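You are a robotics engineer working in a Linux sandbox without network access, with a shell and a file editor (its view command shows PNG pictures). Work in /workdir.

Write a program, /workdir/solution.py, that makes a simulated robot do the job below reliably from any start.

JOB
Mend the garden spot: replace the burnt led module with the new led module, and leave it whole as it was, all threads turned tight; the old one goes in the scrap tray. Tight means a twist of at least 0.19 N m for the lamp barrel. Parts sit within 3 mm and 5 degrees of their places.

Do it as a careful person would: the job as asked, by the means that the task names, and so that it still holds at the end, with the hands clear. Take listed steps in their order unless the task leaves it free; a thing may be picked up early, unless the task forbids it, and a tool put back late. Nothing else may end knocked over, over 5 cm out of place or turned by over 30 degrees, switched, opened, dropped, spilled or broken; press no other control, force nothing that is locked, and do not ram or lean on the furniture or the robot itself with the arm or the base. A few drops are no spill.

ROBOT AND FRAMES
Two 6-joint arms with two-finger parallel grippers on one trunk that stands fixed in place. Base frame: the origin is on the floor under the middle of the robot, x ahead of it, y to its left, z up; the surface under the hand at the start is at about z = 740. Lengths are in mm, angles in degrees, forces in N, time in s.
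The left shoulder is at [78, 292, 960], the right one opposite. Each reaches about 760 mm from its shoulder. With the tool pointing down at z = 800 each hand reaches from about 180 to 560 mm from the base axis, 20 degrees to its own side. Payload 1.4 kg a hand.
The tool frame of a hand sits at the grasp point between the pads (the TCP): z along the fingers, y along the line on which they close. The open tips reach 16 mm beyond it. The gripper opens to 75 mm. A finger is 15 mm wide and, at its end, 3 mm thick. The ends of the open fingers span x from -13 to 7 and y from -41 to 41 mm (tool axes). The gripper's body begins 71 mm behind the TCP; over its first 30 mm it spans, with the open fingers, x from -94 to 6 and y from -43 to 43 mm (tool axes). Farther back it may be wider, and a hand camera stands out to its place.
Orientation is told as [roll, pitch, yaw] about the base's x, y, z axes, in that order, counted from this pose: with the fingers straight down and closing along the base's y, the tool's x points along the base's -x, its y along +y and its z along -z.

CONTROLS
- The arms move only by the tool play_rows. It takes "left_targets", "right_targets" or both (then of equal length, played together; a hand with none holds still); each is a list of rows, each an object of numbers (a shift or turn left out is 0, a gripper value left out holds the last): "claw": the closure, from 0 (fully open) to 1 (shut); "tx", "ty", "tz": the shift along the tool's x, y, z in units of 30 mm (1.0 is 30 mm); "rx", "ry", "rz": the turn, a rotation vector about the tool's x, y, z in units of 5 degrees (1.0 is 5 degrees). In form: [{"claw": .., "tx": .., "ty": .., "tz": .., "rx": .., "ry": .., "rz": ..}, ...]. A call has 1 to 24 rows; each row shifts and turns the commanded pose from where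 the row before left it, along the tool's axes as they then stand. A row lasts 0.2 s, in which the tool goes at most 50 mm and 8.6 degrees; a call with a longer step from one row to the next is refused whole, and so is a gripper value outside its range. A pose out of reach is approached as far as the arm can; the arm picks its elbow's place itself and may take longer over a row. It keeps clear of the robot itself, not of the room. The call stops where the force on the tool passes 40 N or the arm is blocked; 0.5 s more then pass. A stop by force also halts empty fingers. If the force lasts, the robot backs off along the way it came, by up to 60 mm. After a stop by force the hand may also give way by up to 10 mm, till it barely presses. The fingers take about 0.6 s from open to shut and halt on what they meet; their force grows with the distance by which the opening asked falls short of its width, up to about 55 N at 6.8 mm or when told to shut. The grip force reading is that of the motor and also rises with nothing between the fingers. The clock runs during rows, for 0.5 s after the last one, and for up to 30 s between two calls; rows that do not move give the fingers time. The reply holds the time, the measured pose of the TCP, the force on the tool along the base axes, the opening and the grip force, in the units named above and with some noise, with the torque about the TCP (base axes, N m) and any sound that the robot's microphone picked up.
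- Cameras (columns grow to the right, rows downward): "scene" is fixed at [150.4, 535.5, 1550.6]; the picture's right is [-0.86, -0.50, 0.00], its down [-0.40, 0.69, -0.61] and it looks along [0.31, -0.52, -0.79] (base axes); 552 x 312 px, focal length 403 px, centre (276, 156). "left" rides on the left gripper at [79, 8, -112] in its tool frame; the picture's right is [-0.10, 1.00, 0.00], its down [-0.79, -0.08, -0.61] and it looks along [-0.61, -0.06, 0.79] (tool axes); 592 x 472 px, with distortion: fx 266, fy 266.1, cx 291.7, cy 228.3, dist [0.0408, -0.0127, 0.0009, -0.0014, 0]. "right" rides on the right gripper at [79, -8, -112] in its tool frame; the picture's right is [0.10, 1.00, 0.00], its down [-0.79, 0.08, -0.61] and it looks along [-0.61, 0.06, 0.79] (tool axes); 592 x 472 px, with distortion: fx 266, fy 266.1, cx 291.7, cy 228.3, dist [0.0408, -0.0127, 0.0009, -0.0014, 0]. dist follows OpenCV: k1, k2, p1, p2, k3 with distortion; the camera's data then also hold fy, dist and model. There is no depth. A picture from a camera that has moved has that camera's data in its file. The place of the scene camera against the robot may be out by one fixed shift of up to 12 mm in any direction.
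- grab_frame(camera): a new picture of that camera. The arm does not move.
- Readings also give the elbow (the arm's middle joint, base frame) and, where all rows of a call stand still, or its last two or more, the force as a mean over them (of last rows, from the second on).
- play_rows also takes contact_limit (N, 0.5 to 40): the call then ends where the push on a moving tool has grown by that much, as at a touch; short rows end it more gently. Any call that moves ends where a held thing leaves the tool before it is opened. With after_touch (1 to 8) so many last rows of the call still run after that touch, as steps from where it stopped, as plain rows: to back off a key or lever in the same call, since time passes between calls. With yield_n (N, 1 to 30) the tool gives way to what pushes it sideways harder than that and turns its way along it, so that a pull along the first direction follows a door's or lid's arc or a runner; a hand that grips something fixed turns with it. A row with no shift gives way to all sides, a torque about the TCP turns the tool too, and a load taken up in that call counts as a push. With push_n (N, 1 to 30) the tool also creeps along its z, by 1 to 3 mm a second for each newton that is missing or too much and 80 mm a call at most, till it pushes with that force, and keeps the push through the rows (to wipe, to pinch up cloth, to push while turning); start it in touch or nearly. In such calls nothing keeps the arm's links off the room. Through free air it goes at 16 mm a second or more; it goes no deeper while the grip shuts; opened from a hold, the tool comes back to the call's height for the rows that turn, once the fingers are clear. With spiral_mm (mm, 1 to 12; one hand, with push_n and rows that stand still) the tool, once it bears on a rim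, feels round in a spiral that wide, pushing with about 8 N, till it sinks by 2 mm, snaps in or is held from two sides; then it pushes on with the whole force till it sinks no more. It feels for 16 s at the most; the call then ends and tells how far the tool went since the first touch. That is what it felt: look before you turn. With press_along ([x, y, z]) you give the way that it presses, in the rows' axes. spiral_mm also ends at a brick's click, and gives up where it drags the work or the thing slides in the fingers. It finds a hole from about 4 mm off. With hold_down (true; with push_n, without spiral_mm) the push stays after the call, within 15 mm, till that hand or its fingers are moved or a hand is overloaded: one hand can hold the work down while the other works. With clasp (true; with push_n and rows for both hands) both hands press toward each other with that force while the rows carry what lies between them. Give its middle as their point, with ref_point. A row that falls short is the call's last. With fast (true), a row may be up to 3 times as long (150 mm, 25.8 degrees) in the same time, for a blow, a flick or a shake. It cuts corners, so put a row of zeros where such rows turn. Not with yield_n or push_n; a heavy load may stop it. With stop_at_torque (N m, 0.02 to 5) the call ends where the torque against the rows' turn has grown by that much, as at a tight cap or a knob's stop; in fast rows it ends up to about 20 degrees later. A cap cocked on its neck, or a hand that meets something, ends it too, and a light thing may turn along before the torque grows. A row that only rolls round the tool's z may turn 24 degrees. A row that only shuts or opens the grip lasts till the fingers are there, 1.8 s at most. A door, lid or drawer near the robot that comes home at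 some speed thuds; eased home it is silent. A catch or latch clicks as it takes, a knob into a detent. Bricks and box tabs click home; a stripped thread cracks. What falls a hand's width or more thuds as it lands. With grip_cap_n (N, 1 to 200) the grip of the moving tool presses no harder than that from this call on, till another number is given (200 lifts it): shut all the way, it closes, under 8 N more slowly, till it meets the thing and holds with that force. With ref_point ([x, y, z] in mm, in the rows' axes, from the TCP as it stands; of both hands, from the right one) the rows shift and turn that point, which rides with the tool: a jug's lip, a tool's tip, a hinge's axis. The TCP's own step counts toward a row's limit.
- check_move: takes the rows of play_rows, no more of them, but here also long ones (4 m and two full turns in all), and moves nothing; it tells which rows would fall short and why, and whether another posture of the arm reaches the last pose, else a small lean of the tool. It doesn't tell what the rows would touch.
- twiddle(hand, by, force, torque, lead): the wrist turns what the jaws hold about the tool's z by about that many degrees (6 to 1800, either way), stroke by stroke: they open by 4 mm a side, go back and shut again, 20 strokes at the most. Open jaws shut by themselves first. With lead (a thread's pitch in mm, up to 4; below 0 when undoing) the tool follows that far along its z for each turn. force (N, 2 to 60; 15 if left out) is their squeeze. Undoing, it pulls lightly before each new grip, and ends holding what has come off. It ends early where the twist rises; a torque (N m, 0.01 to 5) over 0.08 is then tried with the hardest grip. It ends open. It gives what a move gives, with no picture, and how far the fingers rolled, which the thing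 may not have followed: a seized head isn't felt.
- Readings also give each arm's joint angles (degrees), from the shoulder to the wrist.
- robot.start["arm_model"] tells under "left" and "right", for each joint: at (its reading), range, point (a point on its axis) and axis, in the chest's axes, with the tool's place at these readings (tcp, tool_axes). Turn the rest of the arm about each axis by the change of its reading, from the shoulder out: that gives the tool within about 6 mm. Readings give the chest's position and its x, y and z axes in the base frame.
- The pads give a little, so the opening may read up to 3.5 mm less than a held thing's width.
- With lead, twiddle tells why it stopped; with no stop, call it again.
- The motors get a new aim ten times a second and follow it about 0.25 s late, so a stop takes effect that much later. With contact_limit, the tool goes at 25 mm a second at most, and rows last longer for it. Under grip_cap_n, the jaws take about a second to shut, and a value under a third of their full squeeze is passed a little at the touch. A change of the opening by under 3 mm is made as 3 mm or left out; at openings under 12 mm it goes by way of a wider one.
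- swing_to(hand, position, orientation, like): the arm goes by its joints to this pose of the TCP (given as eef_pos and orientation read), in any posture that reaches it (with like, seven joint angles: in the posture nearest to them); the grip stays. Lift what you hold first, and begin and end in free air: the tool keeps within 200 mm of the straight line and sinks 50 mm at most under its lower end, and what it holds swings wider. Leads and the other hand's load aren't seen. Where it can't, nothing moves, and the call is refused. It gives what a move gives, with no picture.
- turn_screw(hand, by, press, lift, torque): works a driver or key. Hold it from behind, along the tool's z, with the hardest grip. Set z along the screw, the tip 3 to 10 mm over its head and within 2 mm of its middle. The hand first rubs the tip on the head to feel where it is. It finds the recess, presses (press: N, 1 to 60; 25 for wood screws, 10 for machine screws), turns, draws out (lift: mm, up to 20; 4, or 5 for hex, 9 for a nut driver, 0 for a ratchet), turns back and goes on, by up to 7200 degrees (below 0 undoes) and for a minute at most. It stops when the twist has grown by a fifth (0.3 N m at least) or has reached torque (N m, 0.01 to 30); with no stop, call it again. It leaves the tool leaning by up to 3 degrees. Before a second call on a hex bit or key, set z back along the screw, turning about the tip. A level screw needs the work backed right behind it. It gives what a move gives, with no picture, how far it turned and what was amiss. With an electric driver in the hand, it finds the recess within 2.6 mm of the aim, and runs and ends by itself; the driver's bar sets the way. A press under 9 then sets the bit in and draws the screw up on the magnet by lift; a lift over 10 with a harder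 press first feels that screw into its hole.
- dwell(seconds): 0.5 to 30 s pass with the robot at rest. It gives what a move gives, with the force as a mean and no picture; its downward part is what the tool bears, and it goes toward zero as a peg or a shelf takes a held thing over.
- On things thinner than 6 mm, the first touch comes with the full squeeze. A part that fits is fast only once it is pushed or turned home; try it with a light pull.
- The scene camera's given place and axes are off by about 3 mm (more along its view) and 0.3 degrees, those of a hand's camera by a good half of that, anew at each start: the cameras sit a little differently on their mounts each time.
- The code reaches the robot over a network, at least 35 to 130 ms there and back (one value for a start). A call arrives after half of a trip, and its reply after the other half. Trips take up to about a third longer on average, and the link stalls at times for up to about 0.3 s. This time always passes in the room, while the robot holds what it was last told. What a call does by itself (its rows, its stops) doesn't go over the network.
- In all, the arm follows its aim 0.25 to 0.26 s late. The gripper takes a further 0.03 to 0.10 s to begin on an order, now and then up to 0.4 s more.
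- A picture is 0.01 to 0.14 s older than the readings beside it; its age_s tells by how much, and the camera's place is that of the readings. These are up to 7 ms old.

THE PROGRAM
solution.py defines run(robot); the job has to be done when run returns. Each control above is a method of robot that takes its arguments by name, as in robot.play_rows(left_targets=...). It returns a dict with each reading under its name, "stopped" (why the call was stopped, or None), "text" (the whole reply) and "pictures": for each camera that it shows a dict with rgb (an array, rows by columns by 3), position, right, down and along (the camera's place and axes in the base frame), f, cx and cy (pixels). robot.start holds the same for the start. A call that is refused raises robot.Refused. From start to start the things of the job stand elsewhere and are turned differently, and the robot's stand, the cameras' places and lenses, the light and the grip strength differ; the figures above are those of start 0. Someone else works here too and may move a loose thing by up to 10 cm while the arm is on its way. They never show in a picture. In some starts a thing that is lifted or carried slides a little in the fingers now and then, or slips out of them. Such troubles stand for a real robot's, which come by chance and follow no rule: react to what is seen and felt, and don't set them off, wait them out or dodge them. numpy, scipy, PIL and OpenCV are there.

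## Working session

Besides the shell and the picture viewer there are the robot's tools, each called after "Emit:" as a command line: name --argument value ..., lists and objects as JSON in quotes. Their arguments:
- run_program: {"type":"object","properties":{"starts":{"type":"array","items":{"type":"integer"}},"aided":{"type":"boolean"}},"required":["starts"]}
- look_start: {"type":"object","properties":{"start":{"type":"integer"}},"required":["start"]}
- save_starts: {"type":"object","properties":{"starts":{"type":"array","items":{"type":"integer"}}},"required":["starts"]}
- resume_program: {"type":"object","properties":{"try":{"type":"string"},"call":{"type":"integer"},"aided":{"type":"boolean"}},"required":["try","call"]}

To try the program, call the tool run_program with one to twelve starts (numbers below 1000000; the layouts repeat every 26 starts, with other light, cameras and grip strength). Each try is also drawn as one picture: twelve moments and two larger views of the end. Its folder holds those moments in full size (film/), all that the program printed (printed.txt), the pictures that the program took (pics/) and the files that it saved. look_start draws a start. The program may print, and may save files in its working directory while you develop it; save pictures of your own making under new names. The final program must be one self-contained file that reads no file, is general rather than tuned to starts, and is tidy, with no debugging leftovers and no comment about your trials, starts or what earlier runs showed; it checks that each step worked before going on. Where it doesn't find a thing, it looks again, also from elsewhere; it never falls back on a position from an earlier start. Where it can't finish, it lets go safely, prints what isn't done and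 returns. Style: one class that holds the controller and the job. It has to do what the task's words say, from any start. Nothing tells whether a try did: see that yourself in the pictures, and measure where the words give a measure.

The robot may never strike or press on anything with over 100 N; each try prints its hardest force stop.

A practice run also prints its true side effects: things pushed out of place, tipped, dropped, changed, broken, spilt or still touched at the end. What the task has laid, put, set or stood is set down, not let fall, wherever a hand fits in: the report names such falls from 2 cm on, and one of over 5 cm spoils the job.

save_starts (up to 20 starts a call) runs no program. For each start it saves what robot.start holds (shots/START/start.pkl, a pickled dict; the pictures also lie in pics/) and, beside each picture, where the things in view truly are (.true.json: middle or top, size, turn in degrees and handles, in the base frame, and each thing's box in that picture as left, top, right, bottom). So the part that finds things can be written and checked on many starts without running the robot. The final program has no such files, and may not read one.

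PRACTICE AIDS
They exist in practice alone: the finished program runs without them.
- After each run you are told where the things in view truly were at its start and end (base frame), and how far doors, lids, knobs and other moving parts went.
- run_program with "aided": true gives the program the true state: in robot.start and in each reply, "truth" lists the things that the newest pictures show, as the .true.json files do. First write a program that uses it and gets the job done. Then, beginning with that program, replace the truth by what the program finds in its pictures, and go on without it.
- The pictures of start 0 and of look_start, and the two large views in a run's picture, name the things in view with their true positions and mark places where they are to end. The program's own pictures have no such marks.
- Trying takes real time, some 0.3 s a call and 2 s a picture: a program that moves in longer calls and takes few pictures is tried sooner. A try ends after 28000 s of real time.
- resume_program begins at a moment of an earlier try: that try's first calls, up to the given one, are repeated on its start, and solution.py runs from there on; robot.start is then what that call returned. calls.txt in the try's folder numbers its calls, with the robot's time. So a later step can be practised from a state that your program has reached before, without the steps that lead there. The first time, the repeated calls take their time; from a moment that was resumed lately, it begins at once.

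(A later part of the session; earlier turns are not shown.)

```bash
cd /workdir/dev; sed -n 1,420p control.py
```

```text
# ---------------------------------------------------------------- arm kinematics

JOINTS = [0, 1, 3, 4, 5, 6]
FINGERTIP = 16.0
OPEN = 75.0
ROOM_TO_PLAN = np.array([[4, 4, 34, 5, 5, 6], [-4, -4, -8, -5, -5, -6]])
ROOM_TO_MOVE = np.array([[2, 2, 26, 2, 2, 2], [-2, -2, -2, -2, -2, -2]])


def arm_chain(model, chest):
    """Axes, points, ranges and tool pose of an arm at its listed angles, in the base frame."""
    chain = {key: np.array(model[key], float)[JOINTS] for key in ('at', 'range', 'point', 'axis')}
    return dict(chain, point=apply(chest, chain['point']), axis=unit(chain['axis']) @ chest[:3, :3].T,
                tool=chest @ frame(model['tcp'], model['tool_axes']))


def forward(chain, angles):
    """The tool's pose at these joint angles, and its Jacobian."""
    moved, axes, points = np.eye(4), [], []
    for axis, point, angle in zip(chain['axis'], chain['point'], angles - chain['at']):
        axes.append(moved[:3, :3] @ axis)
        points.append(apply(moved, point))
        moved = moved @ pose(point, axis * angle) @ pose(-point)
    tool = moved @ chain['tool']
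    return tool, np.hstack([np.radians(np.cross(axes, tool[:3, 3] - points)), axes]).T


def inverse(chain, goal, angles, low=-360, high=360):
    """Joint angles within limits, near the given ones, that bring the tool closest to a pose."""
    angles = np.clip(angles, low, high)
    for _ in range(40):
        tool, jacobian = forward(chain, angles)
        for _ in range(3):
            step = np.linalg.solve(jacobian.T @ jacobian + 1e-3 * np.eye(6), jacobian.T @ difference(goal, tool))
            blocked = ((angles <= low) & (step < 0)) | ((angles >= high) & (step > 0))
            jacobian[:, blocked] = 0
            if not blocked.any():
                break
        angles = np.clip(angles + step / max(1, abs(step).max() / 15), low, high)
        if abs(step).max() < 1e-3:
            break
    return angles


def oriented(position, roll, pitch, yaw):
    """A tool pose from a position and an orientation as the robot tells them."""
    return pose(position, [0, 0, yaw]) @ pose(turn=[0, pitch, 0]) @ pose(turn=[roll, 0, 0]) @ FINGERS_DOWN


def fingertips_at(point, heading, lean):
    """The tool pose with the fingertips at a point, leaning outward about the closing line."""
    return oriented(point, 0, -lean, heading) @ pose([-lean / 8, 0, -FINGERTIP])


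def line(start, end, step, turn=6):
    """Poses that lead from one to another in steps of at most so many mm and degrees."""
    change = difference(end, start)
    count = int(max(norm(change[:3]) / step, norm(change[3:]) / turn)) + 1
    return [displaced(start, change * (k + 1) / count) for k in range(count)]


def rim_points(scene):
    """Points on the upper rims of everything in a scene."""
    return np.vstack([apply(place, contour((section, high, high), np.full(3, 1e3), 10)[:, :3])
                      for place, shape in scene for section, _, high, _, _ in shape])


def clearance(tool, gap, obstacles):
    """How far the hand, at a pose, stays from the nearest of some points."""
    points = apply(inv(tool), obstacles)
    return min((points @ planes[:, :3].T + planes[:, 3]).max(1).min() for planes in hand_hulls(gap) + [CAMERA_HULL])


# ---------------------------------------------------------------- the job

THREAD_END, THREAD_TURN, PITCH = 52.0, 1080, 1.5
TIGHT = 0.5
# Heights over the table of a part's foot on the lamp: seated, about to enter, and clear of it.
PARTS = {
    'barrel': dict(width=54, height=70, grip_at=34, squeeze=30, seat=56, entry=124, clear=130, within=2.5),
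    'optics': dict(width=43, height=58, grip_at=12, squeeze=25, seat=60, entry=70, clear=88, within=2.5),
    'burnt led': dict(width=28, height=14, grip_at=6.5, squeeze=25, seat=60, entry=69, clear=78, within=1.6),
    'new led': dict(width=28, height=14, grip_at=6.5, squeeze=25, seat=60, entry=69, clear=78, within=1.6)}
TRAY_FLOOR = 4.0
REST = {'left': (270, 330, 980), 'right': (270, -330, 980)}
CELL = 4
GRID = np.stack(np.meshgrid(np.arange(140, 760, CELL), np.arange(-560, 580, CELL), [TABLE], indexing='ij'),
                -1)[:, :, 0]


class LampMender:
    """Controls both arms and does the job."""

    def __init__(self, robot):
        start = robot.start
        chest = frame(start['chest position'], start['chest axes'])
        self.robot, self.reading = robot, start
        self.chain = {hand: arm_chain(start['arm_model'][hand], chest) for hand in REST}
        self.command = {hand: self.read_pose(hand) for hand in REST}
        self.aim = dict(self.command)
        self.target = {hand: self.angles(hand) for hand in REST}
        self.trim = {hand: np.zeros(6) for hand in REST}
        self.errors = {hand: np.zeros(9) for hand in REST}
        self.leftover = {hand: np.eye(4) for hand in REST}
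        self.sightings = {hand: [] for hand in REST}
        self.mount = {}
        for hand in REST:
            picture = start['pictures'][hand]
            camera = frame(picture['position'], [picture[key] for key in ('right', 'down', 'along')])
            self.mount[hand] = inv(self.read_pose(hand)) @ camera
        self.lamp = self.tray = None
        self.places = {}
        self.held = {}
        self.lean = 0
        self.free = np.zeros(GRID.shape[:2], bool)

    # ------------------------------------------------------------ where the hands are

    def read_pose(self, hand):
        return oriented(self.reading[hand + '_eef_pos'], *self.reading[hand + '_orientation'])

    def angles(self, hand):
        rough = np.array(self.reading[hand + '_joint angles'])[JOINTS]
        return inverse(self.chain[hand], self.read_pose(hand), rough)

    def gap(self, hand):
        return self.reading[hand + '_finger_gap']

    def modelled(self, hand, angles, errors):
        """The true tool pose, given the errors of six joints and of the arm's place."""
        return pose(errors[6:]) @ forward(self.chain[hand], angles + errors[:6])[0]

    def tool(self, hand):
        return self.modelled(hand, self.angles(hand), self.errors[hand]) @ self.leftover[hand]

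    def angles_for(self, hand, goal, near, room):
        """The joint readings for a true pose, kept so far off the low and the high ends of their ranges."""
        errors = self.errors[hand]
        low, high = self.chain[hand]['range'].T + room + errors[:6]
        goal = pose(-errors[6:]) @ goal @ inv(self.leftover[hand])
        return inverse(self.chain[hand], goal, near + errors[:6], low, high) - errors[:6]

    def learn(self, hand, tool):
        """Refits the arm's errors to all tool poses that the camera has measured."""
        angles = self.angles(hand)
        self.sightings[hand].append((angles, tool))

        def misfit(errors):
            misses = [difference(self.modelled(hand, read, errors), seen) / np.repeat([0.6, 0.2], 3)
                      for read, seen in self.sightings[hand]]
            return np.concatenate([errors / [4, 1, 1, 4, 3, 4, 30, 30, 10], *misses])

        self.errors[hand] = least_squares(misfit, self.errors[hand], method='lm', xtol=1e-4).x
        self.leftover[hand] = inv(self.modelled(hand, angles, self.errors[hand])) @ tool

    def bearing(self, hand, point):
        """The heading from the arm's first joint to a point."""
        away = point[:2] - self.chain[hand]['point'][0, :2]
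        return np.degrees(np.arctan2(away[1], away[0]))

    def reaches(self, hand, goals):
        """Whether the arm reaches these poses in turn, with some room at every joint's ends."""
        angles = self.chain[hand]['at']
        for goal in goals:
            angles = self.angles_for(hand, goal, angles, ROOM_TO_PLAN)
            if norm(difference(self.modelled(hand, angles, self.errors[hand]) @ self.leftover[hand], goal)) > 0.1:
                return False
        return True

    def on_lamp(self, height):
        return self.lamp[:3, 3] + height * UP

    def scene(self, without=None):
        """The lamp base and the parts, each with its pose."""
        places = dict(self.places, **{name: self.tool(hand) @ hold for hand, (name, hold) in self.held.items()})
        return [(self.lamp, BASE)] + [(place, SHAPES[name]) for name, place in places.items() if name != without]

    # ------------------------------------------------------------ moving

    def play(self, hand, aims, claw=None, **options):
        """Plays one row for each commanded pose; tells whether they all ran."""
        way = [self.command[hand], *aims]
        steps = [difference(inv(a) @ b, np.eye(4)) / np.repeat([30, 5], 3) for a, b in zip(way, aims)]
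        rows = [dict(zip(('tx', 'ty', 'tz', 'rx', 'ry', 'rz'), step.round(6).tolist())) for step in steps]
        if claw is not None:
            rows[0] = {'claw': claw}
        self.reading = self.robot.play_rows(**{hand + '_targets': rows}, **options)
        self.command[hand] = aims[-1]
        text, reached = self.reading['text'], self.read_pose(hand)
        if not (self.reading['stopped'] or 'out of reach' in text or 'push_n' in options):
            return True
        if "on the row's line" in text:
            fine = [point for a, b in zip(way, aims) for point in line(a, b, 0.2)]
            self.command[hand] = min(fine, key=lambda point: norm(difference(point, reached)))
        else:
            self.command[hand], self.trim[hand] = reached, np.zeros(6)
        self.aim[hand], self.target[hand] = self.tool(hand), self.angles(hand)
        return False

    def follow(self, hand, goals, **options):
        """Takes the tool through true poses, as far as the joints allow; tells whether it got through."""
        chain, aims = self.chain[hand], [self.command[hand]]
        for goal in goals:
            self.aim[hand], self.target[hand] = goal, self.angles_for(hand, goal, self.target[hand], ROOM_TO_MOVE)
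            angles = np.clip(self.target[hand] + self.trim[hand], *(chain['range'].T + [[0.5], [-0.5]]))
            aims += line(aims[-1], forward(chain, angles)[0], 45, 8.4)
        return all(self.play(hand, aims[k:k + 24], **options) for k in range(1, len(aims), 24))

    def move(self, hand, *goals, step=20, **options):
        corners = [self.aim[hand], *goals]
        return self.follow(hand, [p for a, b in zip(corners, goals) for p in line(a, b, step)], **options)

    def retrim(self, hand, gain=0.6):
        """Offsets the command by a share of what the soft joints lag behind their target."""
        self.trim[hand] = np.clip(self.trim[hand] + gain * (self.target[hand] - self.angles(hand)), -3, 3)

    def close_to(self, hand, goal, within):
        miss = difference(self.tool(hand), goal)
        return max(norm(miss[:3]), norm(miss[3:])) < within

    def settle(self, hand, goal, within=1.0, tries=6):
        """Trims the command until the tool is close enough to a pose."""
        for _ in range(tries):
            if self.close_to(hand, goal, within):
                break
            self.retrim(hand, 0.5)
            self.follow(hand, [goal, goal])

    def glide(self, hand, goal, heights):
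        """Goes slowly to heights over a pose in turn, trimming out the joints' lag on the way."""
        for height in heights:
            stop = raised(goal, height)
            self.retrim(hand)
            if not self.move(hand, stop, stop, step=5):
                break

    def travel(self, hand, goal):
        """Goes to a pose over all things near the way, and no higher than that takes."""
        start = self.tool(hand)
        name, hold = self.held.get(hand, (None, pose([0, 0, FINGERTIP])))
        obstacles = rim_points(self.scene(without=name))
        way = np.array([(p @ hold)[:3, 3] for p in line(start, goal, 15)])
        near = norm(obstacles[:, None, :2] - way[:, :2], axis=2).min(1) < 75
        height = max([TABLE + 30, *obstacles[near, 2]]) + 12
        ends = [raised(end, max(0, height - (end @ hold)[2, 3])) for end in (start, goal)]
        self.trim[hand] = 0.5 * self.trim[hand]
        return self.move(hand, ends[0], ends[0], ends[1], ends[1], goal, goal)

    def set_gap(self, hand, gap):
        self.play(hand, [self.command[hand]], 1 - gap / OPEN)

    def squeeze(self, hand, name):
        """Shuts the fingers; tells whether they hold something as wide as the part."""
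        self.play(hand, [self.command[hand]] * 2, 1.0, grip_cap_n=PARTS[name]['squeeze'])
        return self.grips(hand, name)

    def grips(self, hand, name):
        return -4 < self.gap(hand) - PARTS[name]['width'] < 1.5

    def rest(self, hand):
        start = self.tool(hand)
        self.move(hand, raised(start, max(0, TABLE + 160 - start[2, 3])), fingertips_at(REST[hand], 0, 15), step=35)

    # ------------------------------------------------------------ seeing

    def snapshot(self, hand):
        self.reading = self.robot.dwell(seconds=0.6)
        picture = self.robot.grab_frame(camera=hand)['pictures'][hand]
        return self.posed(hand, dict(picture, rgb=picture['rgb'].astype(np.float32)))

    def posed(self, hand, view):
        """The view with the camera and the hand placed by what is known now."""
        tool = self.tool(hand)
        return dict(view, camera=tool @ self.mount[hand],
                    hulls=[planes @ inv(tool) for planes in hand_hulls(self.gap(hand))])

    def adopt(self, hand, seen_lamp):
        """Corrects the arm's model so that the lamp is seen where it stands."""
        self.learn(hand, self.lamp @ inv(seen_lamp) @ self.tool(hand))

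    def look(self, hand, doubt=1):
        """A new view; if it shows enough of the lamp base, the arm's model is corrected by it."""
        view = self.snapshot(hand)
        tool = self.tool(hand)[:3, 3]
        seen, count, share = fit_shape(view, BASE, self.lamp, doubt * np.repeat([6, 2], 3), (10 * doubt, 5, 3),
                                       self.scene()[1:], pivot=tool)
        view['located'] = count > 80 and share > 0.7 and norm(tool - self.lamp[:3, 3]) < 280
        if view['located']:
            self.adopt(hand, seen)
        view = self.posed(hand, view)
        colours = plan_view(view, GRID)
        self.free = (self.free | colours['green']) & ~(colours['red'] | colours['yellow'])
        return view

    def calibrate_mount(self, hand, view):
        """Places the camera on the hand by the outlines of the fingers."""
        view = dict(view, camera=self.mount[hand])
        fingers, _, share = fit(view, lambda _: finger_edges(self.gap(hand)), np.eye(4),
                                np.repeat([4, 0.01], 3), (20, 10, 5, 3, 3))
        if share > 0.65:
            self.mount[hand] = inv(fingers) @ self.mount[hand]
        return share > 0.65

    def spot_lamp(self, view):
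        """Searches a view for the lamp with its barrel on."""
        best = None, 80, 0
        for place in scan(view, SHAPES['barrel'], np.array([430, 20, TABLE + THREAD_END]), 300):
            barrel, _, share = fit_shape(view, SHAPES['barrel'], pose(place), [15, 15, 15, 4, 4, 1], (8, 4, 3))
            for yaw in range(-80, 90, 20) if share > 0.5 else ():
                found = fit_shape(view, WHOLE_LAMP, barrel @ pose([0, 0, -THREAD_END], [0, 0, yaw]),
                                  [15, 15, 15, 4, 4, 15], (16, 8, 4, 3))
                if found[1] > best[1] and found[2] > 0.7:
                    best = found
        return best[0]

    def find_lamp(self, hand):
        """Looks for the lamp from one place after another and ties the hand to it."""
        side = 1 if hand == 'left' else -1
        mounted = False
        for x, y, heading in [(280, 140, 20), (270, 60, 30), (330, 200, 45), (230, 120, 0), (350, 100, 10)]:
            self.move(hand, fingertips_at([x, side * y, 985], -side * heading, 5), step=35)
            view = self.snapshot(hand)
            mounted = mounted or self.calibrate_mount(hand, view)
            seen = self.spot_lamp(self.posed(hand, view))
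            if seen is not None and mounted:
                if self.lamp is None:
                    self.lamp = pose([*seen[:2, 3], TABLE], [0, 0, turn_of(seen[:3, :3])[2]])
                    self.places = {name: raised(self.lamp, PARTS[name]['seat']) for name in ('burnt led', 'optics')}
                    self.places['barrel'] = raised(self.lamp, THREAD_END)
                alike = seen[:3, 0] @ self.lamp[:3, 0] > 0
                self.adopt(hand, seen if alike else seen @ pose(turn=[0, 0, 180]))
                return
        raise RuntimeError('the lamp was not found')

    def calibrate_arm(self, hand):
        """Looks at the lamp in several postures, to learn the errors of the joints."""
        bearing = self.bearing(hand, self.on_lamp(0))
        back = -apply(pose(turn=[0, 0, bearing]), np.array([1.0, 0, 0]))
        for away, height, swing, least in [(90, 190, 0, 10), (50, 160, 40, 0), (50, 160, -40, 0), (25, 145, 0, 20)]:
            goals = (fingertips_at(self.on_lamp(height) + away * back, bearing + swing, lean)
                     for lean in range(least, 41, 5))
            goal = next((goal for goal in goals if self.reaches(hand, [goal])), None)
            if goal is not None:
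                self.move(hand, goal, step=30)
                self.look(hand, doubt=2)
        if len(self.sightings[hand]) < 3:
            raise RuntimeError('the lamp was lost from sight')

    def measure(self, view, name, guess, spread, reaches=(10, 5, 3)):
        """The pose of a part near a guess, or None if the view doesn't show it there."""
        ground = 'floor' if 'led' in name else 'ground'
        place, count, share = fit_shape(view, SHAPES[name], guess, [*spread, 0.01], reaches,
                                        self.scene(without=name), ground)
        return place if count >= 25 and share > 0.6 else None

    def search(self, view, name, around, radius):
        """The pose of a part that stands near a place, or None."""
        spread = [10, 10, 2, 1, 1]
        place = self.measure(view, name, pose(around), spread)
        ground = 'floor' if 'led' in name else 'ground'
        level = np.r_[around[:2], TABLE + 2]
        for centre in scan(view, SHAPES[name], level, radius, ground) if place is None else ():
            place = self.measure(view, name, pose(centre), spread, (6, 4, 3))
            if place is not None:
                break
        return place

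    def views(self, hand, around, height):
        """Views of a place on the table, first from close by and then from other sides."""
        for above, swing, shift in [(height, 0, (0, 0)), (190, 0, (0, 0)), (190, 40, (0, 0)), (190, -40, (0, 0)),
                                    (190, 0, (0, 110)), (190, 0, (0, -110)), (190, 0, (-110, 0))]:
            point = np.r_[around[:2] + shift, TABLE]
            heading = self.bearing(hand, point) + swing
            back = -apply(pose(turn=[0, 0, heading]), np.array([1.0, 0, 0]))
            goals = (fingertips_at(point + away * back + above * UP, heading, lean)
                     for lean, away in [(0, 15), (10, 30), (20, 50), (25, 90), (25, 150)])
            goal = next((goal for goal in goals if self.reaches(hand, [goal])), None)
            if goal is not None:
                self.travel(hand, goal)
                yield self.look(hand)

    def locate(self, hand, name, around):
        """Looks for a part near a place."""
        for view in self.views(hand, around, max(110, around[2] - TABLE + PARTS[name]['height'] + 40)):
            place = self.search(view, name, around, 200)
            if place is not None:
                self.places[name] = place
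                return
        raise RuntimeError(f'the {name} was not found')

    def spot_tray(self, view):
        """The middle of the red scrap tray's floor, or None unless the view shows most of the tray."""
        red = plan_view(view, GRID + 16 * UP)['red'].astype(np.uint8)
        count, labels, stats, _ = cv2.connectedComponentsWithStats(red)
        areas = stats[1:, cv2.CC_STAT_AREA] * CELL ** 2
        if count < 2 or areas.max() < 10000:
            return None
        outline = cv2.convexHull(GRID[labels == areas.argmax() + 1][:, :2].astype(np.float32))
        middle, size, _ = cv2.minAreaRect(outline)
        return np.r_[middle, TABLE + TRAY_FLOOR] if min(size) > 105 and 125 < max(size) < 185 else None

    def find_tray(self, hand, around):
        for view in self.views(hand, around, 150):
            self.tray = self.spot_tray(view)
            if self.tray is not None:
                return
        raise RuntimeError('the scrap tray was not found')

    def in_front_of(self, hand):
        return np.r_[self.chain[hand]['point'][0, :2] + [350, 0], TABLE + TRAY_FLOOR]

    # ------------------------------------------------------------ handling parts

    @staticmethod
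    def opening(name):
        return min(OPEN, PARTS[name]['width'] + 22)

    @staticmethod
```

```bash
cd /workdir/dev; sed -n 420,740p control.py; cat harness.py full.py mk.sh
```

```text
    @staticmethod
    def hover(name):
        """How far over its grasp the hand is clear of a part."""
        return PARTS[name]['height'] - PARTS[name]['grip_at'] + 15

    def heading_at(self, hand, name, point, lean, margin=10):
        """A heading with which the hand can grip and lift a part at a point, or None."""
        part = PARTS[name]
        obstacles = rim_points(self.scene(without=name))
        if norm(point[:2] - self.lamp[:2, 3]) < 30:
            obstacles = obstacles[norm(obstacles[:, :2] - point[:2], axis=1) > 40]
        lift = max(TABLE + part['clear'] - point[2], self.hover(name))
        for heading in self.bearing(hand, point) + np.array([0, 25, -25, 50, -50, 80, -80]):
            goal = fingertips_at(point + part['grip_at'] * UP, heading, lean)
            if clearance(goal, self.opening(name), obstacles) > margin and self.reaches(hand, [goal, raised(goal, lift)]):
                return heading
        return None

    def lean_for(self, hand, name, *points):
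        """The least lean with which the hand can handle a part at each of the points."""
        for lean in range(0, 41, 5):
            if all(self.heading_at(hand, name, point, lean) is not None for point in points):
                return lean
        raise RuntimeError(f'the {name} is out of reach')

    def over_lamp(self, point):
        return norm(point[:2] - self.lamp[:2, 3]) < 4

    def grip(self, hand, name, destination):
        """Grips a part where it stands, in a way that also serves at its destination."""
        part = PARTS[name]
        mounted = self.over_lamp(self.places[name][:3, 3])
        if mounted:
            self.places[name] = raised(self.lamp, part['seat'])
        point = self.places[name][:3, 3]
        self.lean = self.lean_for(hand, name, point, destination)
        goal = fingertips_at(point + part['grip_at'] * UP, self.heading_at(hand, name, point, self.lean), self.lean)
        self.set_gap(hand, self.opening(name))
        self.travel(hand, raised(goal, self.hover(name)))
        for heights in ([16, 11], [6, 0], None, None, None):
            view = self.look(hand)
            place = self.places[name] if mounted else self.measure(view, name, self.places[name], [5, 5, 1.5, 1, 1])
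            if place is None:
                return False
            self.places[name] = place
            aim = pose(place[:3, 3] - point) @ goal
            if heights:
                self.glide(hand, aim, heights)
            elif self.close_to(hand, aim, part['within']):
                break
            else:
                self.settle(hand, aim, 0.7 * part['within'])
        if not self.squeeze(hand, name):
            self.set_gap(hand, self.opening(name))
            return False
        hold = inv(self.tool(hand)) @ self.places.pop(name)
        hold[1, 3] = 0
        self.held[hand] = name, hold
        return True

    def held_place(self, hand):
        return self.tool(hand) @ self.held[hand][1]

    def still_holds(self, hand):
        """Whether the part is still in the fingers; if not, it is taken to lie below them."""
        name, _ = self.held[hand]
        if self.grips(hand, name):
            return True
        self.places[name] = pose([*self.held_place(hand)[:2, 3], TABLE])
        del self.held[hand]
        self.set_gap(hand, self.opening(name))
        return False

    def see_held(self, hand):
        """Measures anew how the held part sits in the fingers; tells whether it is still there."""
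        view = self.look(hand)
        if not self.still_holds(hand):
            return False
        name, _ = self.held[hand]
        place = self.measure(view, name, self.held_place(hand), [3, 3, 2, 1.5, 1.5])
        if place is not None:
            self.held[hand] = name, inv(self.tool(hand)) @ place
        return True

    def carrying(self, hand, point, heading):
        """The tool pose, at a heading, that holds the part upright with its foot at a point."""
        place = self.held_place(hand)
        foot = place[:3, 3]
        tool = displaced(self.tool(hand), np.r_[0, 0, 0, np.degrees(np.cross(place[:3, 2], UP))], foot)
        closing = tool[:3, 1]
        return pose(point - foot) @ turned(tool, heading - np.degrees(np.arctan2(-closing[0], closing[1])), foot)

    def lift(self, hand):
        """Draws the held part straight up, off the lamp if it is on it; tells whether it came along."""
        name, _ = self.held[hand]
        foot = self.held_place(hand)[:3, 3]
        rise = TABLE + PARTS[name]['clear'] - foot[2] if self.over_lamp(foot) else 22
        start = self.tool(hand)
        self.move(hand, raised(start, 10), step=3)
        if not self.still_holds(hand):
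            return False
        self.glide(hand, start, np.linspace(10, rise, int(rise / 25) + 2)[1:])
        return self.see_held(hand)

    def release(self, hand):
        """Opens the fingers and draws them up, clear of the part."""
        name, _ = self.held[hand]
        self.places[name] = self.held_place(hand)
        del self.held[hand]
        start = self.tool(hand)
        self.set_gap(hand, self.opening(name))
        self.move(hand, raised(start, self.hover(name) + 5), step=10)

    def parking_spot(self, hand, name):
        """A free place on the table near the lamp at which the hand can put a part down."""
        room = cv2.distanceTransform(self.free.astype(np.uint8), cv2.DIST_L2, 5) * CELL
        spots = GRID[::3, ::3][room[::3, ::3] > PARTS[name]['width'] / 2 + 22]
        for other, place in self.places.items():
            if other != name:
                spots = spots[norm(spots[:, :2] - place[:2, 3], axis=1) > 110]
        for spot in spots[np.argsort(norm(spots - self.on_lamp(0) - [-40, 40, 0], axis=1))]:
            if self.heading_at(hand, name, spot, self.lean, margin=22) is not None:
                return spot
        raise RuntimeError(f'there is no room to put the {name}')

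    def bring(self, hand, point, height):
        """Holds the part upright at a height over a point; gives the tool pose for it to stand there."""
        heading = self.heading_at(hand, self.held[hand][0], point, self.lean)
        if heading is None:
            raise RuntimeError(f'the {self.held[hand][0]} cannot be brought to its place')
        self.travel(hand, self.carrying(hand, point + height * UP, heading))
        return self.carrying(hand, point, heading) if self.see_held(hand) else None

    def set_down(self, hand, point):
        """Stands the held part on a level surface; tells whether it got there in the fingers."""
        goal = self.bring(hand, point, 16)
        if goal is None:
            return False
        self.glide(hand, goal, [10])
        self.move(hand, raised(goal, -4), step=3, contact_limit=8)
        if not self.still_holds(hand):
            return False
        self.release(hand)
        return True

    def feel_in(self, hand):
        """Presses the held part down and feels round for the way in."""
        down = (self.command[hand][:3, :3].T @ -UP).round(4).tolist()
        self.play(hand, [self.command[hand]] * 2, push_n=8, spiral_mm=4, press_along=down)
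        self.play(hand, [self.command[hand]] * 5, yield_n=1)

    def lower_onto_lamp(self, hand):
        """Lowers the held part to its seat; tells whether it is down and still in the fingers."""
        name, _ = self.held[hand]
        part, seat = PARTS[name], self.on_lamp(PARTS[name]['seat'])
        entry = part['entry'] - part['seat']
        goal = self.bring(hand, seat, part['clear'] - part['seat'])
        if goal is None:
            return False
        heading = np.degrees(np.arctan2(-goal[0, 1], goal[1, 1]))
        self.glide(hand, goal, [entry + 3, entry])
        for _ in range(4):
            if not self.see_held(hand):
                return False
            goal = self.carrying(hand, seat, heading)
            if norm(self.held_place(hand)[:2, 3] - seat[:2]) < 0.9:
                break
            self.settle(hand, raised(goal, entry), 0.8, 4)
        self.move(hand, raised(goal, -3), step=3, contact_limit=8)
        for _ in range(3):
            if not self.see_held(hand):
                return False
            if self.held_place(hand)[2, 3] < seat[2] + 2.2:
                break
            self.feel_in(hand)
        return self.still_holds(hand)

    def sits_on_lamp(self, hand, name, height):
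        """Whether a new look shows the part centred and upright on the lamp at a height."""
        place = self.measure(self.look(hand), name, self.places[name], [3, 3, 3, 4, 4])
        if place is None:
            return False
        self.places[name] = place
        miss = place[:3, 3] - self.on_lamp(height)
        return norm(miss[:2]) < 2.2 and abs(miss[2]) < 2 and place[2, 2] > np.cos(np.radians(4))

    def fetch(self, hand, name, destination):
        """Finds a part, grips it and lifts it."""
        for _ in range(4):
            if not self.over_lamp(self.places[name][:3, 3]):
                self.locate(hand, name, self.places[name][:3, 3])
            if self.grip(hand, name, destination) and self.lift(hand):
                return
        raise RuntimeError(f'the {name} could not be picked up')

    # ------------------------------------------------------------ the thread

    def stroke_range(self, hand):
        """A grip on the mounted barrel from which the hand can swing both ways, and how far."""
        centre = self.on_lamp(THREAD_END + PARTS['barrel']['grip_at'])
        for lean in range(0, 41, 5):
            middle = fingertips_at(centre, self.bearing(hand, centre), lean)
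            for half in (80, 60, 45):
                if self.reaches(hand, [turned(middle, angle, centre) for angle in (0, -half, 0, half)]):
                    return middle, half
        raise RuntimeError('the barrel is out of reach')

    def swing(self, hand, middle, angle, **options):
        """Turns the hand about the lamp's axis to an angle from the middle of its strokes."""
        now = difference(self.aim[hand], middle)[5]
        angles = np.linspace(now, angle, int(abs(angle - now) / 6.8) + 2)[1:]
        return self.follow(hand, [turned(middle, a, self.on_lamp(0)) for a in angles], **options)

    def regrip_barrel(self, hand, middle, angle):
        self.set_gap(hand, OPEN)
        self.swing(hand, middle, angle)
        self.settle(hand, turned(middle, angle, self.on_lamp(0)), 1.5, 3)
        if not self.squeeze(hand, 'barrel'):
            raise RuntimeError('the barrel could not be gripped')

    def approach_barrel(self, hand, middle):
        self.set_gap(hand, OPEN)
        if not self.close_to(hand, middle, 25):
            self.travel(hand, raised(middle, self.hover('barrel')))
            self.look(hand)
        self.glide(hand, middle, [15, 0])
        self.look(hand)

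    def unscrew(self, hand, degrees):
        """Turns the barrel back by about so much, stroke by stroke."""
        middle, half = self.stroke_range(hand)
        self.approach_barrel(hand, middle)
        strokes = int(np.ceil(degrees / (2 * half)))
        for done in np.linspace(0, degrees, strokes, endpoint=False):
            level = raised(middle, min(4, PITCH * done / 360))
            self.regrip_barrel(hand, level, -degrees / strokes / 2)
            self.swing(hand, level, degrees / strokes / 2)
        self.set_gap(hand, OPEN)
        self.swing(hand, level, 0)
        self.places['barrel'] = raised(self.lamp, PARTS['barrel']['seat'])

    def twist_home(self, hand, middle, start):
        """Turns the barrel on in small steps; tells whether the twist rose to that of a tight one."""
        self.regrip_barrel(hand, middle, start)
        for angle in np.arange(start - 2, start - 50, -2):
            self.follow(hand, [turned(middle, angle, self.on_lamp(0))] * 2)
            if self.reading[hand + '_torque'][2] > TIGHT:
                return True
        return False

    def screw_on(self, hand):
        """Runs the barrel down its thread and tightens it; tells whether that worked."""
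        middle, half = self.stroke_range(hand)
        self.approach_barrel(hand, middle)
        done, tight = 0, False
        while done < THREAD_TURN + 500 and not tight:
            level = raised(middle, max(0, 4 - PITCH * done / 360))
            self.regrip_barrel(hand, level, half)
            if not self.swing(hand, level, -half, stop_at_torque=0.25):
                tight = self.twist_home(hand, level, 25)
            done += 2 * half
        self.set_gap(hand, OPEN)
        self.swing(hand, level, 0)
        self.move(hand, raised(level, self.hover('barrel')), step=10)
        return self.sits_on_lamp(hand, 'barrel', THREAD_END) and tight

    # ------------------------------------------------------------ the steps

    def survey(self):
        for hand in REST:
            self.rest(hand)
        self.find_lamp('right')
        self.calibrate_arm('right')
        self.find_tray('right', self.in_front_of('right'))
        self.rest('right')
        self.find_lamp('left')
        self.calibrate_arm('left')
        self.locate('left', 'new led', self.in_front_of('left'))

    def take_off(self, name):
        self.fetch('left', name, self.on_lamp(PARTS[name]['seat']))
        while not self.set_down('left', self.parking_spot('left', name)):
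            self.fetch('left', name, self.on_lamp(PARTS[name]['seat']))

    def scrap_burnt_led(self):
        self.rest('left')
        for _ in range(4):
            self.find_tray('right', self.tray)
            self.fetch('right', 'burnt led', self.tray)
            if self.set_down('right', self.tray):
                self.find_tray('right', self.tray)
                self.locate('right', 'burnt led', self.places['burnt led'][:3, 3])
                if norm(self.places['burnt led'][:2, 3] - self.tray[:2]) < 45:
                    self.rest('right')
                    return
        raise RuntimeError('the burnt led is not in the scrap tray')

    def put_on(self, name):
        for _ in range(4):
            self.fetch('left', name, self.on_lamp(PARTS[name]['seat']))
            if self.lower_onto_lamp('left'):
                self.release('left')
                if self.sits_on_lamp('left', name, PARTS[name]['seat']):
                    return
        raise RuntimeError(f'the {name} does not sit in its place')

    def tighten(self):
        if not self.screw_on('left'):
            raise RuntimeError('the barrel is not tight')

    def mend(self):
        self.survey()
        self.unscrew('left', THREAD_TURN + 60)
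        self.take_off('barrel')
        self.take_off('optics')
        self.scrap_burnt_led()
        for name in ('new led', 'optics', 'barrel'):
            self.put_on(name)
        self.tighten()
        self.rest('left')


# ================= dev harness
import pickle, time, sys
np.set_printoptions(precision=2, suppress=True, linewidth=220)
class Log:
    def __init__(s, robot):
        s.r=robot; s.start=robot.start; s.Refused=robot.Refused; s.f=open('log.pkl','wb'); s.n=0; s.truth={}; s.tline=''
        pickle.dump(('start',{},robot.start),s.f); s.eat(robot.start)
    def eat(s,r):
        for t in r.get('truth') or []:
            if 'centre' in t: s.truth[t['name']]=t
    def __getattr__(s,name):
        def call(**kw):
            r=getattr(s.r,name)(**kw); s.n+=1
            pickle.dump((name,kw,r),s.f); s.f.flush()
            old=dict(s.truth); s.eat(r)
            ch=[t for k,t in s.truth.items() if k in old and (old[k]['centre']!=t['centre'] or old[k]['tilt']!=t['tilt'])]
            if ch: print('      truth',' '.join('%s%s t%d y%d|'%(t['name'].split()[-1 if 'burnt' not in t['name'] and 'tray' not in t['name'] else 0],[int(v) for v in t['centre']],t['tilt'],t['yaw']) for t in ch))
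            if name!='grab_frame':
                x=[l for l in r['text'].split('\n') if l and not l.startswith(('left_','right_','left joints','right joints','chest','clock','truth','stopped in','stops so far'))]
                if x or r['stopped']: print('      #%d'%s.n,name,x,(r['stopped'] or '')[:90])
            return r
        return call
    def note(s,**kw):
        pickle.dump(('note',kw,{}),s.f); s.f.flush()
def brief(v):
    if isinstance(v,np.ndarray) and v.shape==(4,4): return '%s/%.1f'%(v[:3,3].round(1),np.degrees(np.arccos(min(1,abs(v[2,2])))))
    if isinstance(v,dict): return '{}'
    if isinstance(v,(tuple,list)): return '('+','.join(map(brief,v))+')'
    if isinstance(v,float): return '%.2f'%v
    return str(v)
def trace(name,before=False):
    f=getattr(LampMender,name,None)
    if f is None: return
    def g(self,*a,**k):
        if before: print('> %s %s t=%.0f #%d'%(name,brief(a),self.reading['clock'],self.robot.n))
        r=f(self,*a,**k)
        if not before or r is not None: print('   %s %s -> %s'%(name,brief(a),brief(r)))
        return r
    setattr(LampMender,name,g)
_fit_shape=fit_shape; LASTFIT=[None]
def fit_shape(view,shape,guess,*a,**k):
    r=_fit_shape(view,shape,guess,*a,**k); LASTFIT[0]=(r[1],round(r[2],2),difference(r[0],guess)); return r
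_look=LampMender.look
def look(self,hand,*a,**k):
    t0=self.tool(hand); v=_look(self,hand,*a,**k); t=self.tool(hand)
    print('   look #%d %s %s %s %s at %s surprise %s F %s gap %.1f'%(self.robot.n,hand,LASTFIT[0][0],LASTFIT[0][1],'' if v['located'] else 'NOT LOCATED',brief(pose(-self.lamp[:3,3])@t),difference(t,t0).round(1),self.reading[hand+'_contact_force'],self.gap(hand)))
    self.robot.note(kind='look',hand=hand,camera=v['camera'],tool=t,gap=self.gap(hand),lamp=self.lamp,places=dict(self.places),held=dict(self.held),located=v['located'],angles=self.angles(hand),truth=dict(self.robot.truth)); return v
LampMender.look=look
_measure=LampMender.measure
def measure(self,view,name,guess,*a,**k):
    r=_measure(self,view,name,guess,*a,**k); print('   measure',name,None if r is None else brief(pose(-self.lamp[:3,3])@r),LASTFIT[0][0],LASTFIT[0][1],LASTFIT[0][2].round(1)); return r
LampMender.measure=measure
_settle=LampMender.settle
def settle(self,hand,goal,*a,**k):
    n=self.robot.n; _settle(self,hand,goal,*a,**k); print('   settle',self.robot.n-n,difference(self.tool(hand),goal).round(1))
LampMender.settle=settle
_glide=LampMender.glide
def glide(self,hand,goal,heights,*a,**k):
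    r=_glide(self,hand,goal,heights,*a,**k); print('   glide',np.round(heights),difference(self.tool(hand),raised(goal,heights[-1])).round(1)); return r
LampMender.glide=glide
_swing=LampMender.swing
def swing(self,hand,middle,angle,**k):
    r=_swing(self,hand,middle,angle,**k)
    if self.gap(hand)<60: report(self,hand,'swung %.0f'%angle)
    return r
LampMender.swing=swing
_feel=LampMender.feel_in
def feel_in(self,hand):
    report(self,hand,'FEEL'); _feel(self,hand); report(self,hand,'felt')
LampMender.feel_in=feel_in
_th=LampMender.twist_home
def twist_home(self,hand,*a):
    n=self.robot.n; r=_th(self,hand,*a); report(self,hand,'twist_home %s %d'%(r,self.robot.n-n)); return r
LampMender.twist_home=twist_home
for n in ('grip','lift','set_down','locate','release','find_lamp','calibrate_arm','unscrew','screw_on','lower_onto_lamp','take_off','scrap_burnt_led','put_on','find_tray','fetch'): trace(n,True)
for n in ('parking_spot','lean_for','calibrate_mount','spot_tray','sits_on_lamp','stroke_range'): trace(n)
def checkpoint(name):
    f=getattr(LampMender,name)
    def g(self,*a,**k):
        save(self,'c%d.pkl'%self.robot.n); return f(self,*a,**k)
    setattr(LampMender,name,g)
for n in ('unscrew','take_off','scrap_burnt_led','put_on','tighten'): checkpoint(n)
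def save(m,name): pickle.dump({k:v for k,v in m.__dict__.items() if k not in('robot','reading')},open(name,'wb')); print('SAVED',name,'at',m.robot.n)
def restore(robot,name):
    m=LampMender.__new__(LampMender); m.__dict__.update(pickle.load(open(name,'rb'))); m.robot=robot; m.reading=robot.start; return m
def report(m,h,tag=''):
    r=m.reading; print('   ',tag,'t=%.0f'%r['clock'],brief(pose(-m.lamp[:3,3])@m.tool(h)),'yaw %.1f'%np.degrees(np.arctan2(-m.tool(h)[0,1],m.tool(h)[1,1])),'F',r[h+'_contact_force'],'T',r[h+'_torque'],r[h+'_finger_gap'],r[h+'_grasp_force'])
def run(robot):
    import traceback
    robot=Log(robot); m=LampMender(robot)
    try: m.mend(); print('DONE',m.reading['clock'],robot.n)
    except Exception as e: traceback.print_exc(file=sys.stdout); print('FAILED',e,robot.n)
#!/bin/bash
cd /workdir/dev; cat vision.py control.py harness.py $1 > ../solution.py; python -m pyflakes ../solution.py 2>/dev/null | grep -v redefinition; python -c "import ast;ast.parse(open('../solution.py').read())"
```

```bash
cd /workdir/dev; sed -i 's/return place if count >= 25 and share > 0.6 else None/return place if count >= 18 and share > 0.6 else None/' control.py; ./mk.sh full.py
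```

```text
(no output)
```

Emit:
run_program --starts '[0,18]' --aided true

```text
start 0: the program ran to its end; ended at 653 s after 413 calls; force stops 0; side effects: none; picture: runs/024_start0/film.png
truly, at the start (base frame, mm): led module middle [516.0, 367.0, 751.0], turned -92.0 degrees; honeycomb louvre middle [510.0, 93.0, 852.0], turned -90.0 degrees; lamp barrel middle [510.0, 93.0, 827.0], turned -90.0 degrees; scrap tray top [457.0, -204.0, 744.0], turned -96.0 degrees; scrap tray middle [457.0, -204.0, 754.0], turned -96.0 degrees; spares tray middle [516.0, 367.0, 747.0], turned -92.0 degrees
truly, at the end (base frame, mm): daylight lens middle [509.0, 93.0, 842.0], turned -90.0 degrees; honeycomb louvre middle [509.0, 93.0, 852.0], turned -89.0 degrees; lamp barrel middle [510.0, 93.0, 827.0], turned -45.0 degrees; burnt led module middle [463.0, -203.0, 751.0], turned -118.0 degrees; scrap tray top [457.0, -204.0, 744.0], turned -96.0 degrees; scrap tray middle [457.0, -204.0, 754.0], turned -96.0 degrees; spares tray middle [516.0, 367.0, 747.0], turned -92.0 degrees
819] t0 y-90|
   look #344 left 258 0.95  at [ -3.7   1.4 157.6]/15.9 surprise [-1.2  1.5 -1.5  0.2  0.3  0.1] F [-0.2, -0.7, -0.7] gap 74.9
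   measure barrel [-0.3  0.1 56.3]/0.1 125 0.91 [-0.2  0.1 -1.1  1.2  2.2  0. ]
   sits_on_lamp (left,barrel,56) -> True
SAVED c344.pkl at 344
> screw_on (left) t=510 #344
   stroke_range (left) -> ([506.9  84.1 842. ]/10.0,80)
   look #348 left 259 0.97  at [ -0.5  -1.2 153.2]/10.5 surprise [-0.3 -1.8  1.3 -0.2 -0.1 -0.2] F [-3.8, 1.2, -0.8] gap 74.9
   glide [15  0] [ 1.7  1.   2.7  0.3 -0.4  0.4]
   look #352 left 326 0.96  at [  0.2   1.8 104.8]/10.1 surprise [-0.1  0.1  0.1  0.1  0.1  0. ] F [-0.1, -0.1, 0.8] gap 74.9
   settle 2 [-0.2 -0.1 -0.3 -0.3 -0.1  0.5]
      truth louvre[509, 93, 852] t0 y-89|
    swung -80 t=533 [ -0.8   2.3 110. ]/9.7 yaw -103.0 F [-4.6, 0.0, 2.1] T [-0.05, -0.11, 0.05] 52.9 27.3
   settle 2 [ 0.4 -0.4  1.3  0.  -0.1  0.6]
      truth barrel[510, 93, 830] t0 y0|
    swung -80 t=549 [ -0.5   2.4 106.7]/9.8 yaw -103.1 F [-5.7, 1.7, -0.5] T [-0.02, -0.5, 0.04] 52.9 27.2
   settle 0 [ 0.4 -0.7  0.  -0.4 -0.  -0.8]
      truth barrel[510, 93, 829] t0 y-158|
    swung -80 t=563 [ -0.3   2.6 105.8]/9.7 yaw -103.5 F [-5.1, 2.5, -0.2] T [-0.03, -0.44, 0.02] 52.9 26.3
   settle 3 [-0.7 -0.4 -0.6  0.1  0.2  0.8]
    swung -80 t=580 [ -0.3   3.8 103.5]/9.6 yaw -103.3 F [-3.9, 0.2, -5.7] T [0.11, -0.39, 0.04] 52.9 27.7
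   settle 0 [-0.7 -1.2 -0.1 -0.1 -0.3 -1.3]
      truth barrel[510, 93, 828] t0 y-114|
    swung -80 t=595 [ -0.4   3.5 104.4]/9.8 yaw -104.1 F [-4.7, 0.6, 0.1] T [-0.09, -0.46, 0.04] 52.9 25.6
   settle 3 [ 1.  -0.4  1.8 -0.1 -0.3  0.7]
    swung -80 t=611 [  0.3   3.7 103.6]/9.7 yaw -103.1 F [-6.1, 1.4, 0.4] T [-0.03, -0.55, 0.06] 53.3 27.3
   settle 2 [ 0.  -0.2 -0.8 -0.1  0.1  0.8]
      truth barrel[510, 93, 827] t0 y88|
      #392 play_rows [] stopped in row 20 (left hand): the torque grew by the amount asked; the commanded pose is 
    swung -80 t=627 [ -1.9   3.2 102.4]/9.2 yaw -72.5 F [0.3, -0.8, -0.5] T [0.04, -0.12, -0.23] 52.9 26.1
   settle 3 [-1.3  0.1 -1.4  0.   0.1  0.4]
    twist_home True 15 t=645 [ -1.1  -0.6 104.9]/10.1 yaw -14.5 F [1.9, -3.5, 3.8] T [0.15, 0.09, 0.6] 52.9 26.0
   look #412 left 268 0.97  at [  2.7   3.4 157.8]/11.3 surprise [ 0.8  2.1 -0.3  0.  -0.   0.2] F [-0.2, 0.5, 0.0] gap 74.9
   measure barrel [-0.2  0.1 52. ]/0.1 118 0.92 [ 0.1  0.1 -4.3 -0.1 -0.   0. ]
   sits_on_lamp (left,barrel,52.00) -> True
   screw_on (left) -> True
DONE 653.0 413

start 18: the program ran to its end; ended at 644 s after 409 calls; force stops 0; side effects: none; picture: runs/024_start18/film.png
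truly, at the start (base frame, mm): led module middle [376.0, 218.0, 751.0], turned -84.0 degrees; honeycomb louvre middle [410.0, -57.0, 852.0], turned -90.0 degrees; lamp barrel middle [410.0, -57.0, 827.0], turned -90.0 degrees; scrap tray top [356.0, -374.0, 744.0], turned -96.0 degrees; spares tray middle [376.0, 218.0, 747.0], turned -84.0 degrees; scrap tray middle [356.0, -374.0, 754.0], turned -96.0 degrees; leaflet middle [651.0, 19.0, 873.0], turned -87.0 degrees
truly, at the end (base frame, mm): daylight lens middle [409.0, -57.0, 842.0], turned -171.0 degrees; honeycomb louvre middle [409.0, -56.0, 852.0], turned -170.0 degrees; lamp barrel middle [410.0, -57.0, 827.0], turned -41.0 degrees; burnt led module middle [354.0, -379.0, 751.0], turned -141.0 degrees; scrap tray top [356.0, -374.0, 744.0], turned -96.0 degrees; scrap tray middle [356.0, -374.0, 754.0], turned -96.0 degrees; spares tray middle [376.0, 218.0, 747.0], turned -84.0 degrees
lamp (left) -> True
> release (left) t=498 #338
   look #342 left 211 0.98  at [  1.1  -0.5 163. ]/16.2 surprise [-1.5  2.  -0.4  0.3  0.4  0.1] F [-2.2, 1.5, -0.6] gap 75.0
   measure barrel [-0.2  0.2 55.9]/0.3 122 0.91 [ 0.   0.1 -0.4 -0.  -0.1  0. ]
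   sits_on_lamp (left,barrel,56) -> True
SAVED c342.pkl at 342
> screw_on (left) t=503 #342
   stroke_range (left) -> ([406.9 -61.1 842. ]/10.0,80)
   look #346 left 240 0.98  at [  1.9  -1.4 154. ]/10.7 surprise [-0.5  0.3 -0.8  0.1  0.1  0.2] F [-1.6, 2.0, -0.4] gap 75.0
   glide [15  0] [-0.3  0.4 -0.9  0.   0.1  0.1]
   look #350 left 298 0.98  at [ -0.4   1.5 101.1]/9.9 surprise [ 1.1 -0.1  0.1 -0.   0.1  0.1] F [2.0, -2.7, 0.5] gap 75.0
   settle 3 [-0.3  0.6 -0.1  0.1 -0.   0.4]
    swung -80 t=528 [  1.    1.1 106.3]/9.6 yaw -123.4 F [-2.3, 0.6, -0.2] T [-0.27, -0.34, 0.03] 53.0 28.1
   settle 3 [ 0.9 -0.3  0.5 -0.2 -0.1  0.6]
      truth barrel[410, -57, 830] t0 y1|
    swung -80 t=544 [  1.2   2.1 102.5]/9.7 yaw -123.8 F [-2.8, 2.5, -1.2] T [-0.19, -0.35, 0.06] 52.9 27.3
   settle 0 [ 0.1 -0.2 -0.9 -0.2  0.1 -1.1]
      truth barrel[410, -57, 829] t0 y-157|
    swung -80 t=558 [  2.    2.6 104.6]/9.7 yaw -123.7 F [-1.5, -0.5, -0.1] T [0.08, -0.27, 0.03] 52.9 28.7
   settle 1 [ 0.3 -0.8  0.4  0.  -0.1  0.7]
    swung -80 t=573 [  1.3   1.8 104.1]/9.7 yaw -123.1 F [-4.0, 2.9, -0.3] T [-0.17, -0.28, 0.06] 52.9 28.0
   settle 1 [ 0.5 -0.6 -0.6 -0.  -0.   0.7]
      truth barrel[410, -57, 828] t0 y-112|
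    swung -80 t=588 [  2.2   2.5 104.9]/9.4 yaw -122.7 F [-1.4, 0.0, 0.1] T [-0.15, -0.5, 0.05] 52.9 27.2
   settle 1 [-0.3  0.6  0.2  0.2  0.5  0.8]
      truth barrel[410, -57, 827] t0 y90|
    swung -80 t=603 [  1.5   1.8 102.9]/9.4 yaw -122.7 F [-1.7, -1.1, -0.4] T [-0.2, -0.59, 0.08] 52.9 27.2
   settle 3 [ 1.5 -1.5  2.7 -0.1 -0.5  1. ]
      #390 play_rows [] stopped in row 20 (left hand): the torque grew by the amount asked; the commanded pose is 
    swung -80 t=619 [  0.9   0.7 106.3]/10.1 yaw -89.7 F [-0.1, 1.4, 0.4] T [-0.04, -0.18, -0.39] 52.7 27.8
   settle 3 [-0.9  0.7 -1.3  0.2  0.2  0.5]
    twist_home True 13 t=635 [ -0.6  -0.4 103.3]/10.4 yaw -30.3 F [0.3, -1.5, 1.6] T [0.04, -0.01, 0.67] 52.7 26.6
   look #408 left 243 0.96  at [  2.6   1.6 154.7]/10.8 surprise [-1.   1.9  0.5  0.4  0.2  0.1] F [-2.6, 2.9, -0.7] gap 74.6
   measure barrel [-0.1  0.2 51.9]/0.2 124 0.92 [ 0.1 -0.  -4.   0.1  0.   0. ]
   sits_on_lamp (left,barrel,52.00) -> True
   screw_on (left) -> True
DONE 644.1 409
```

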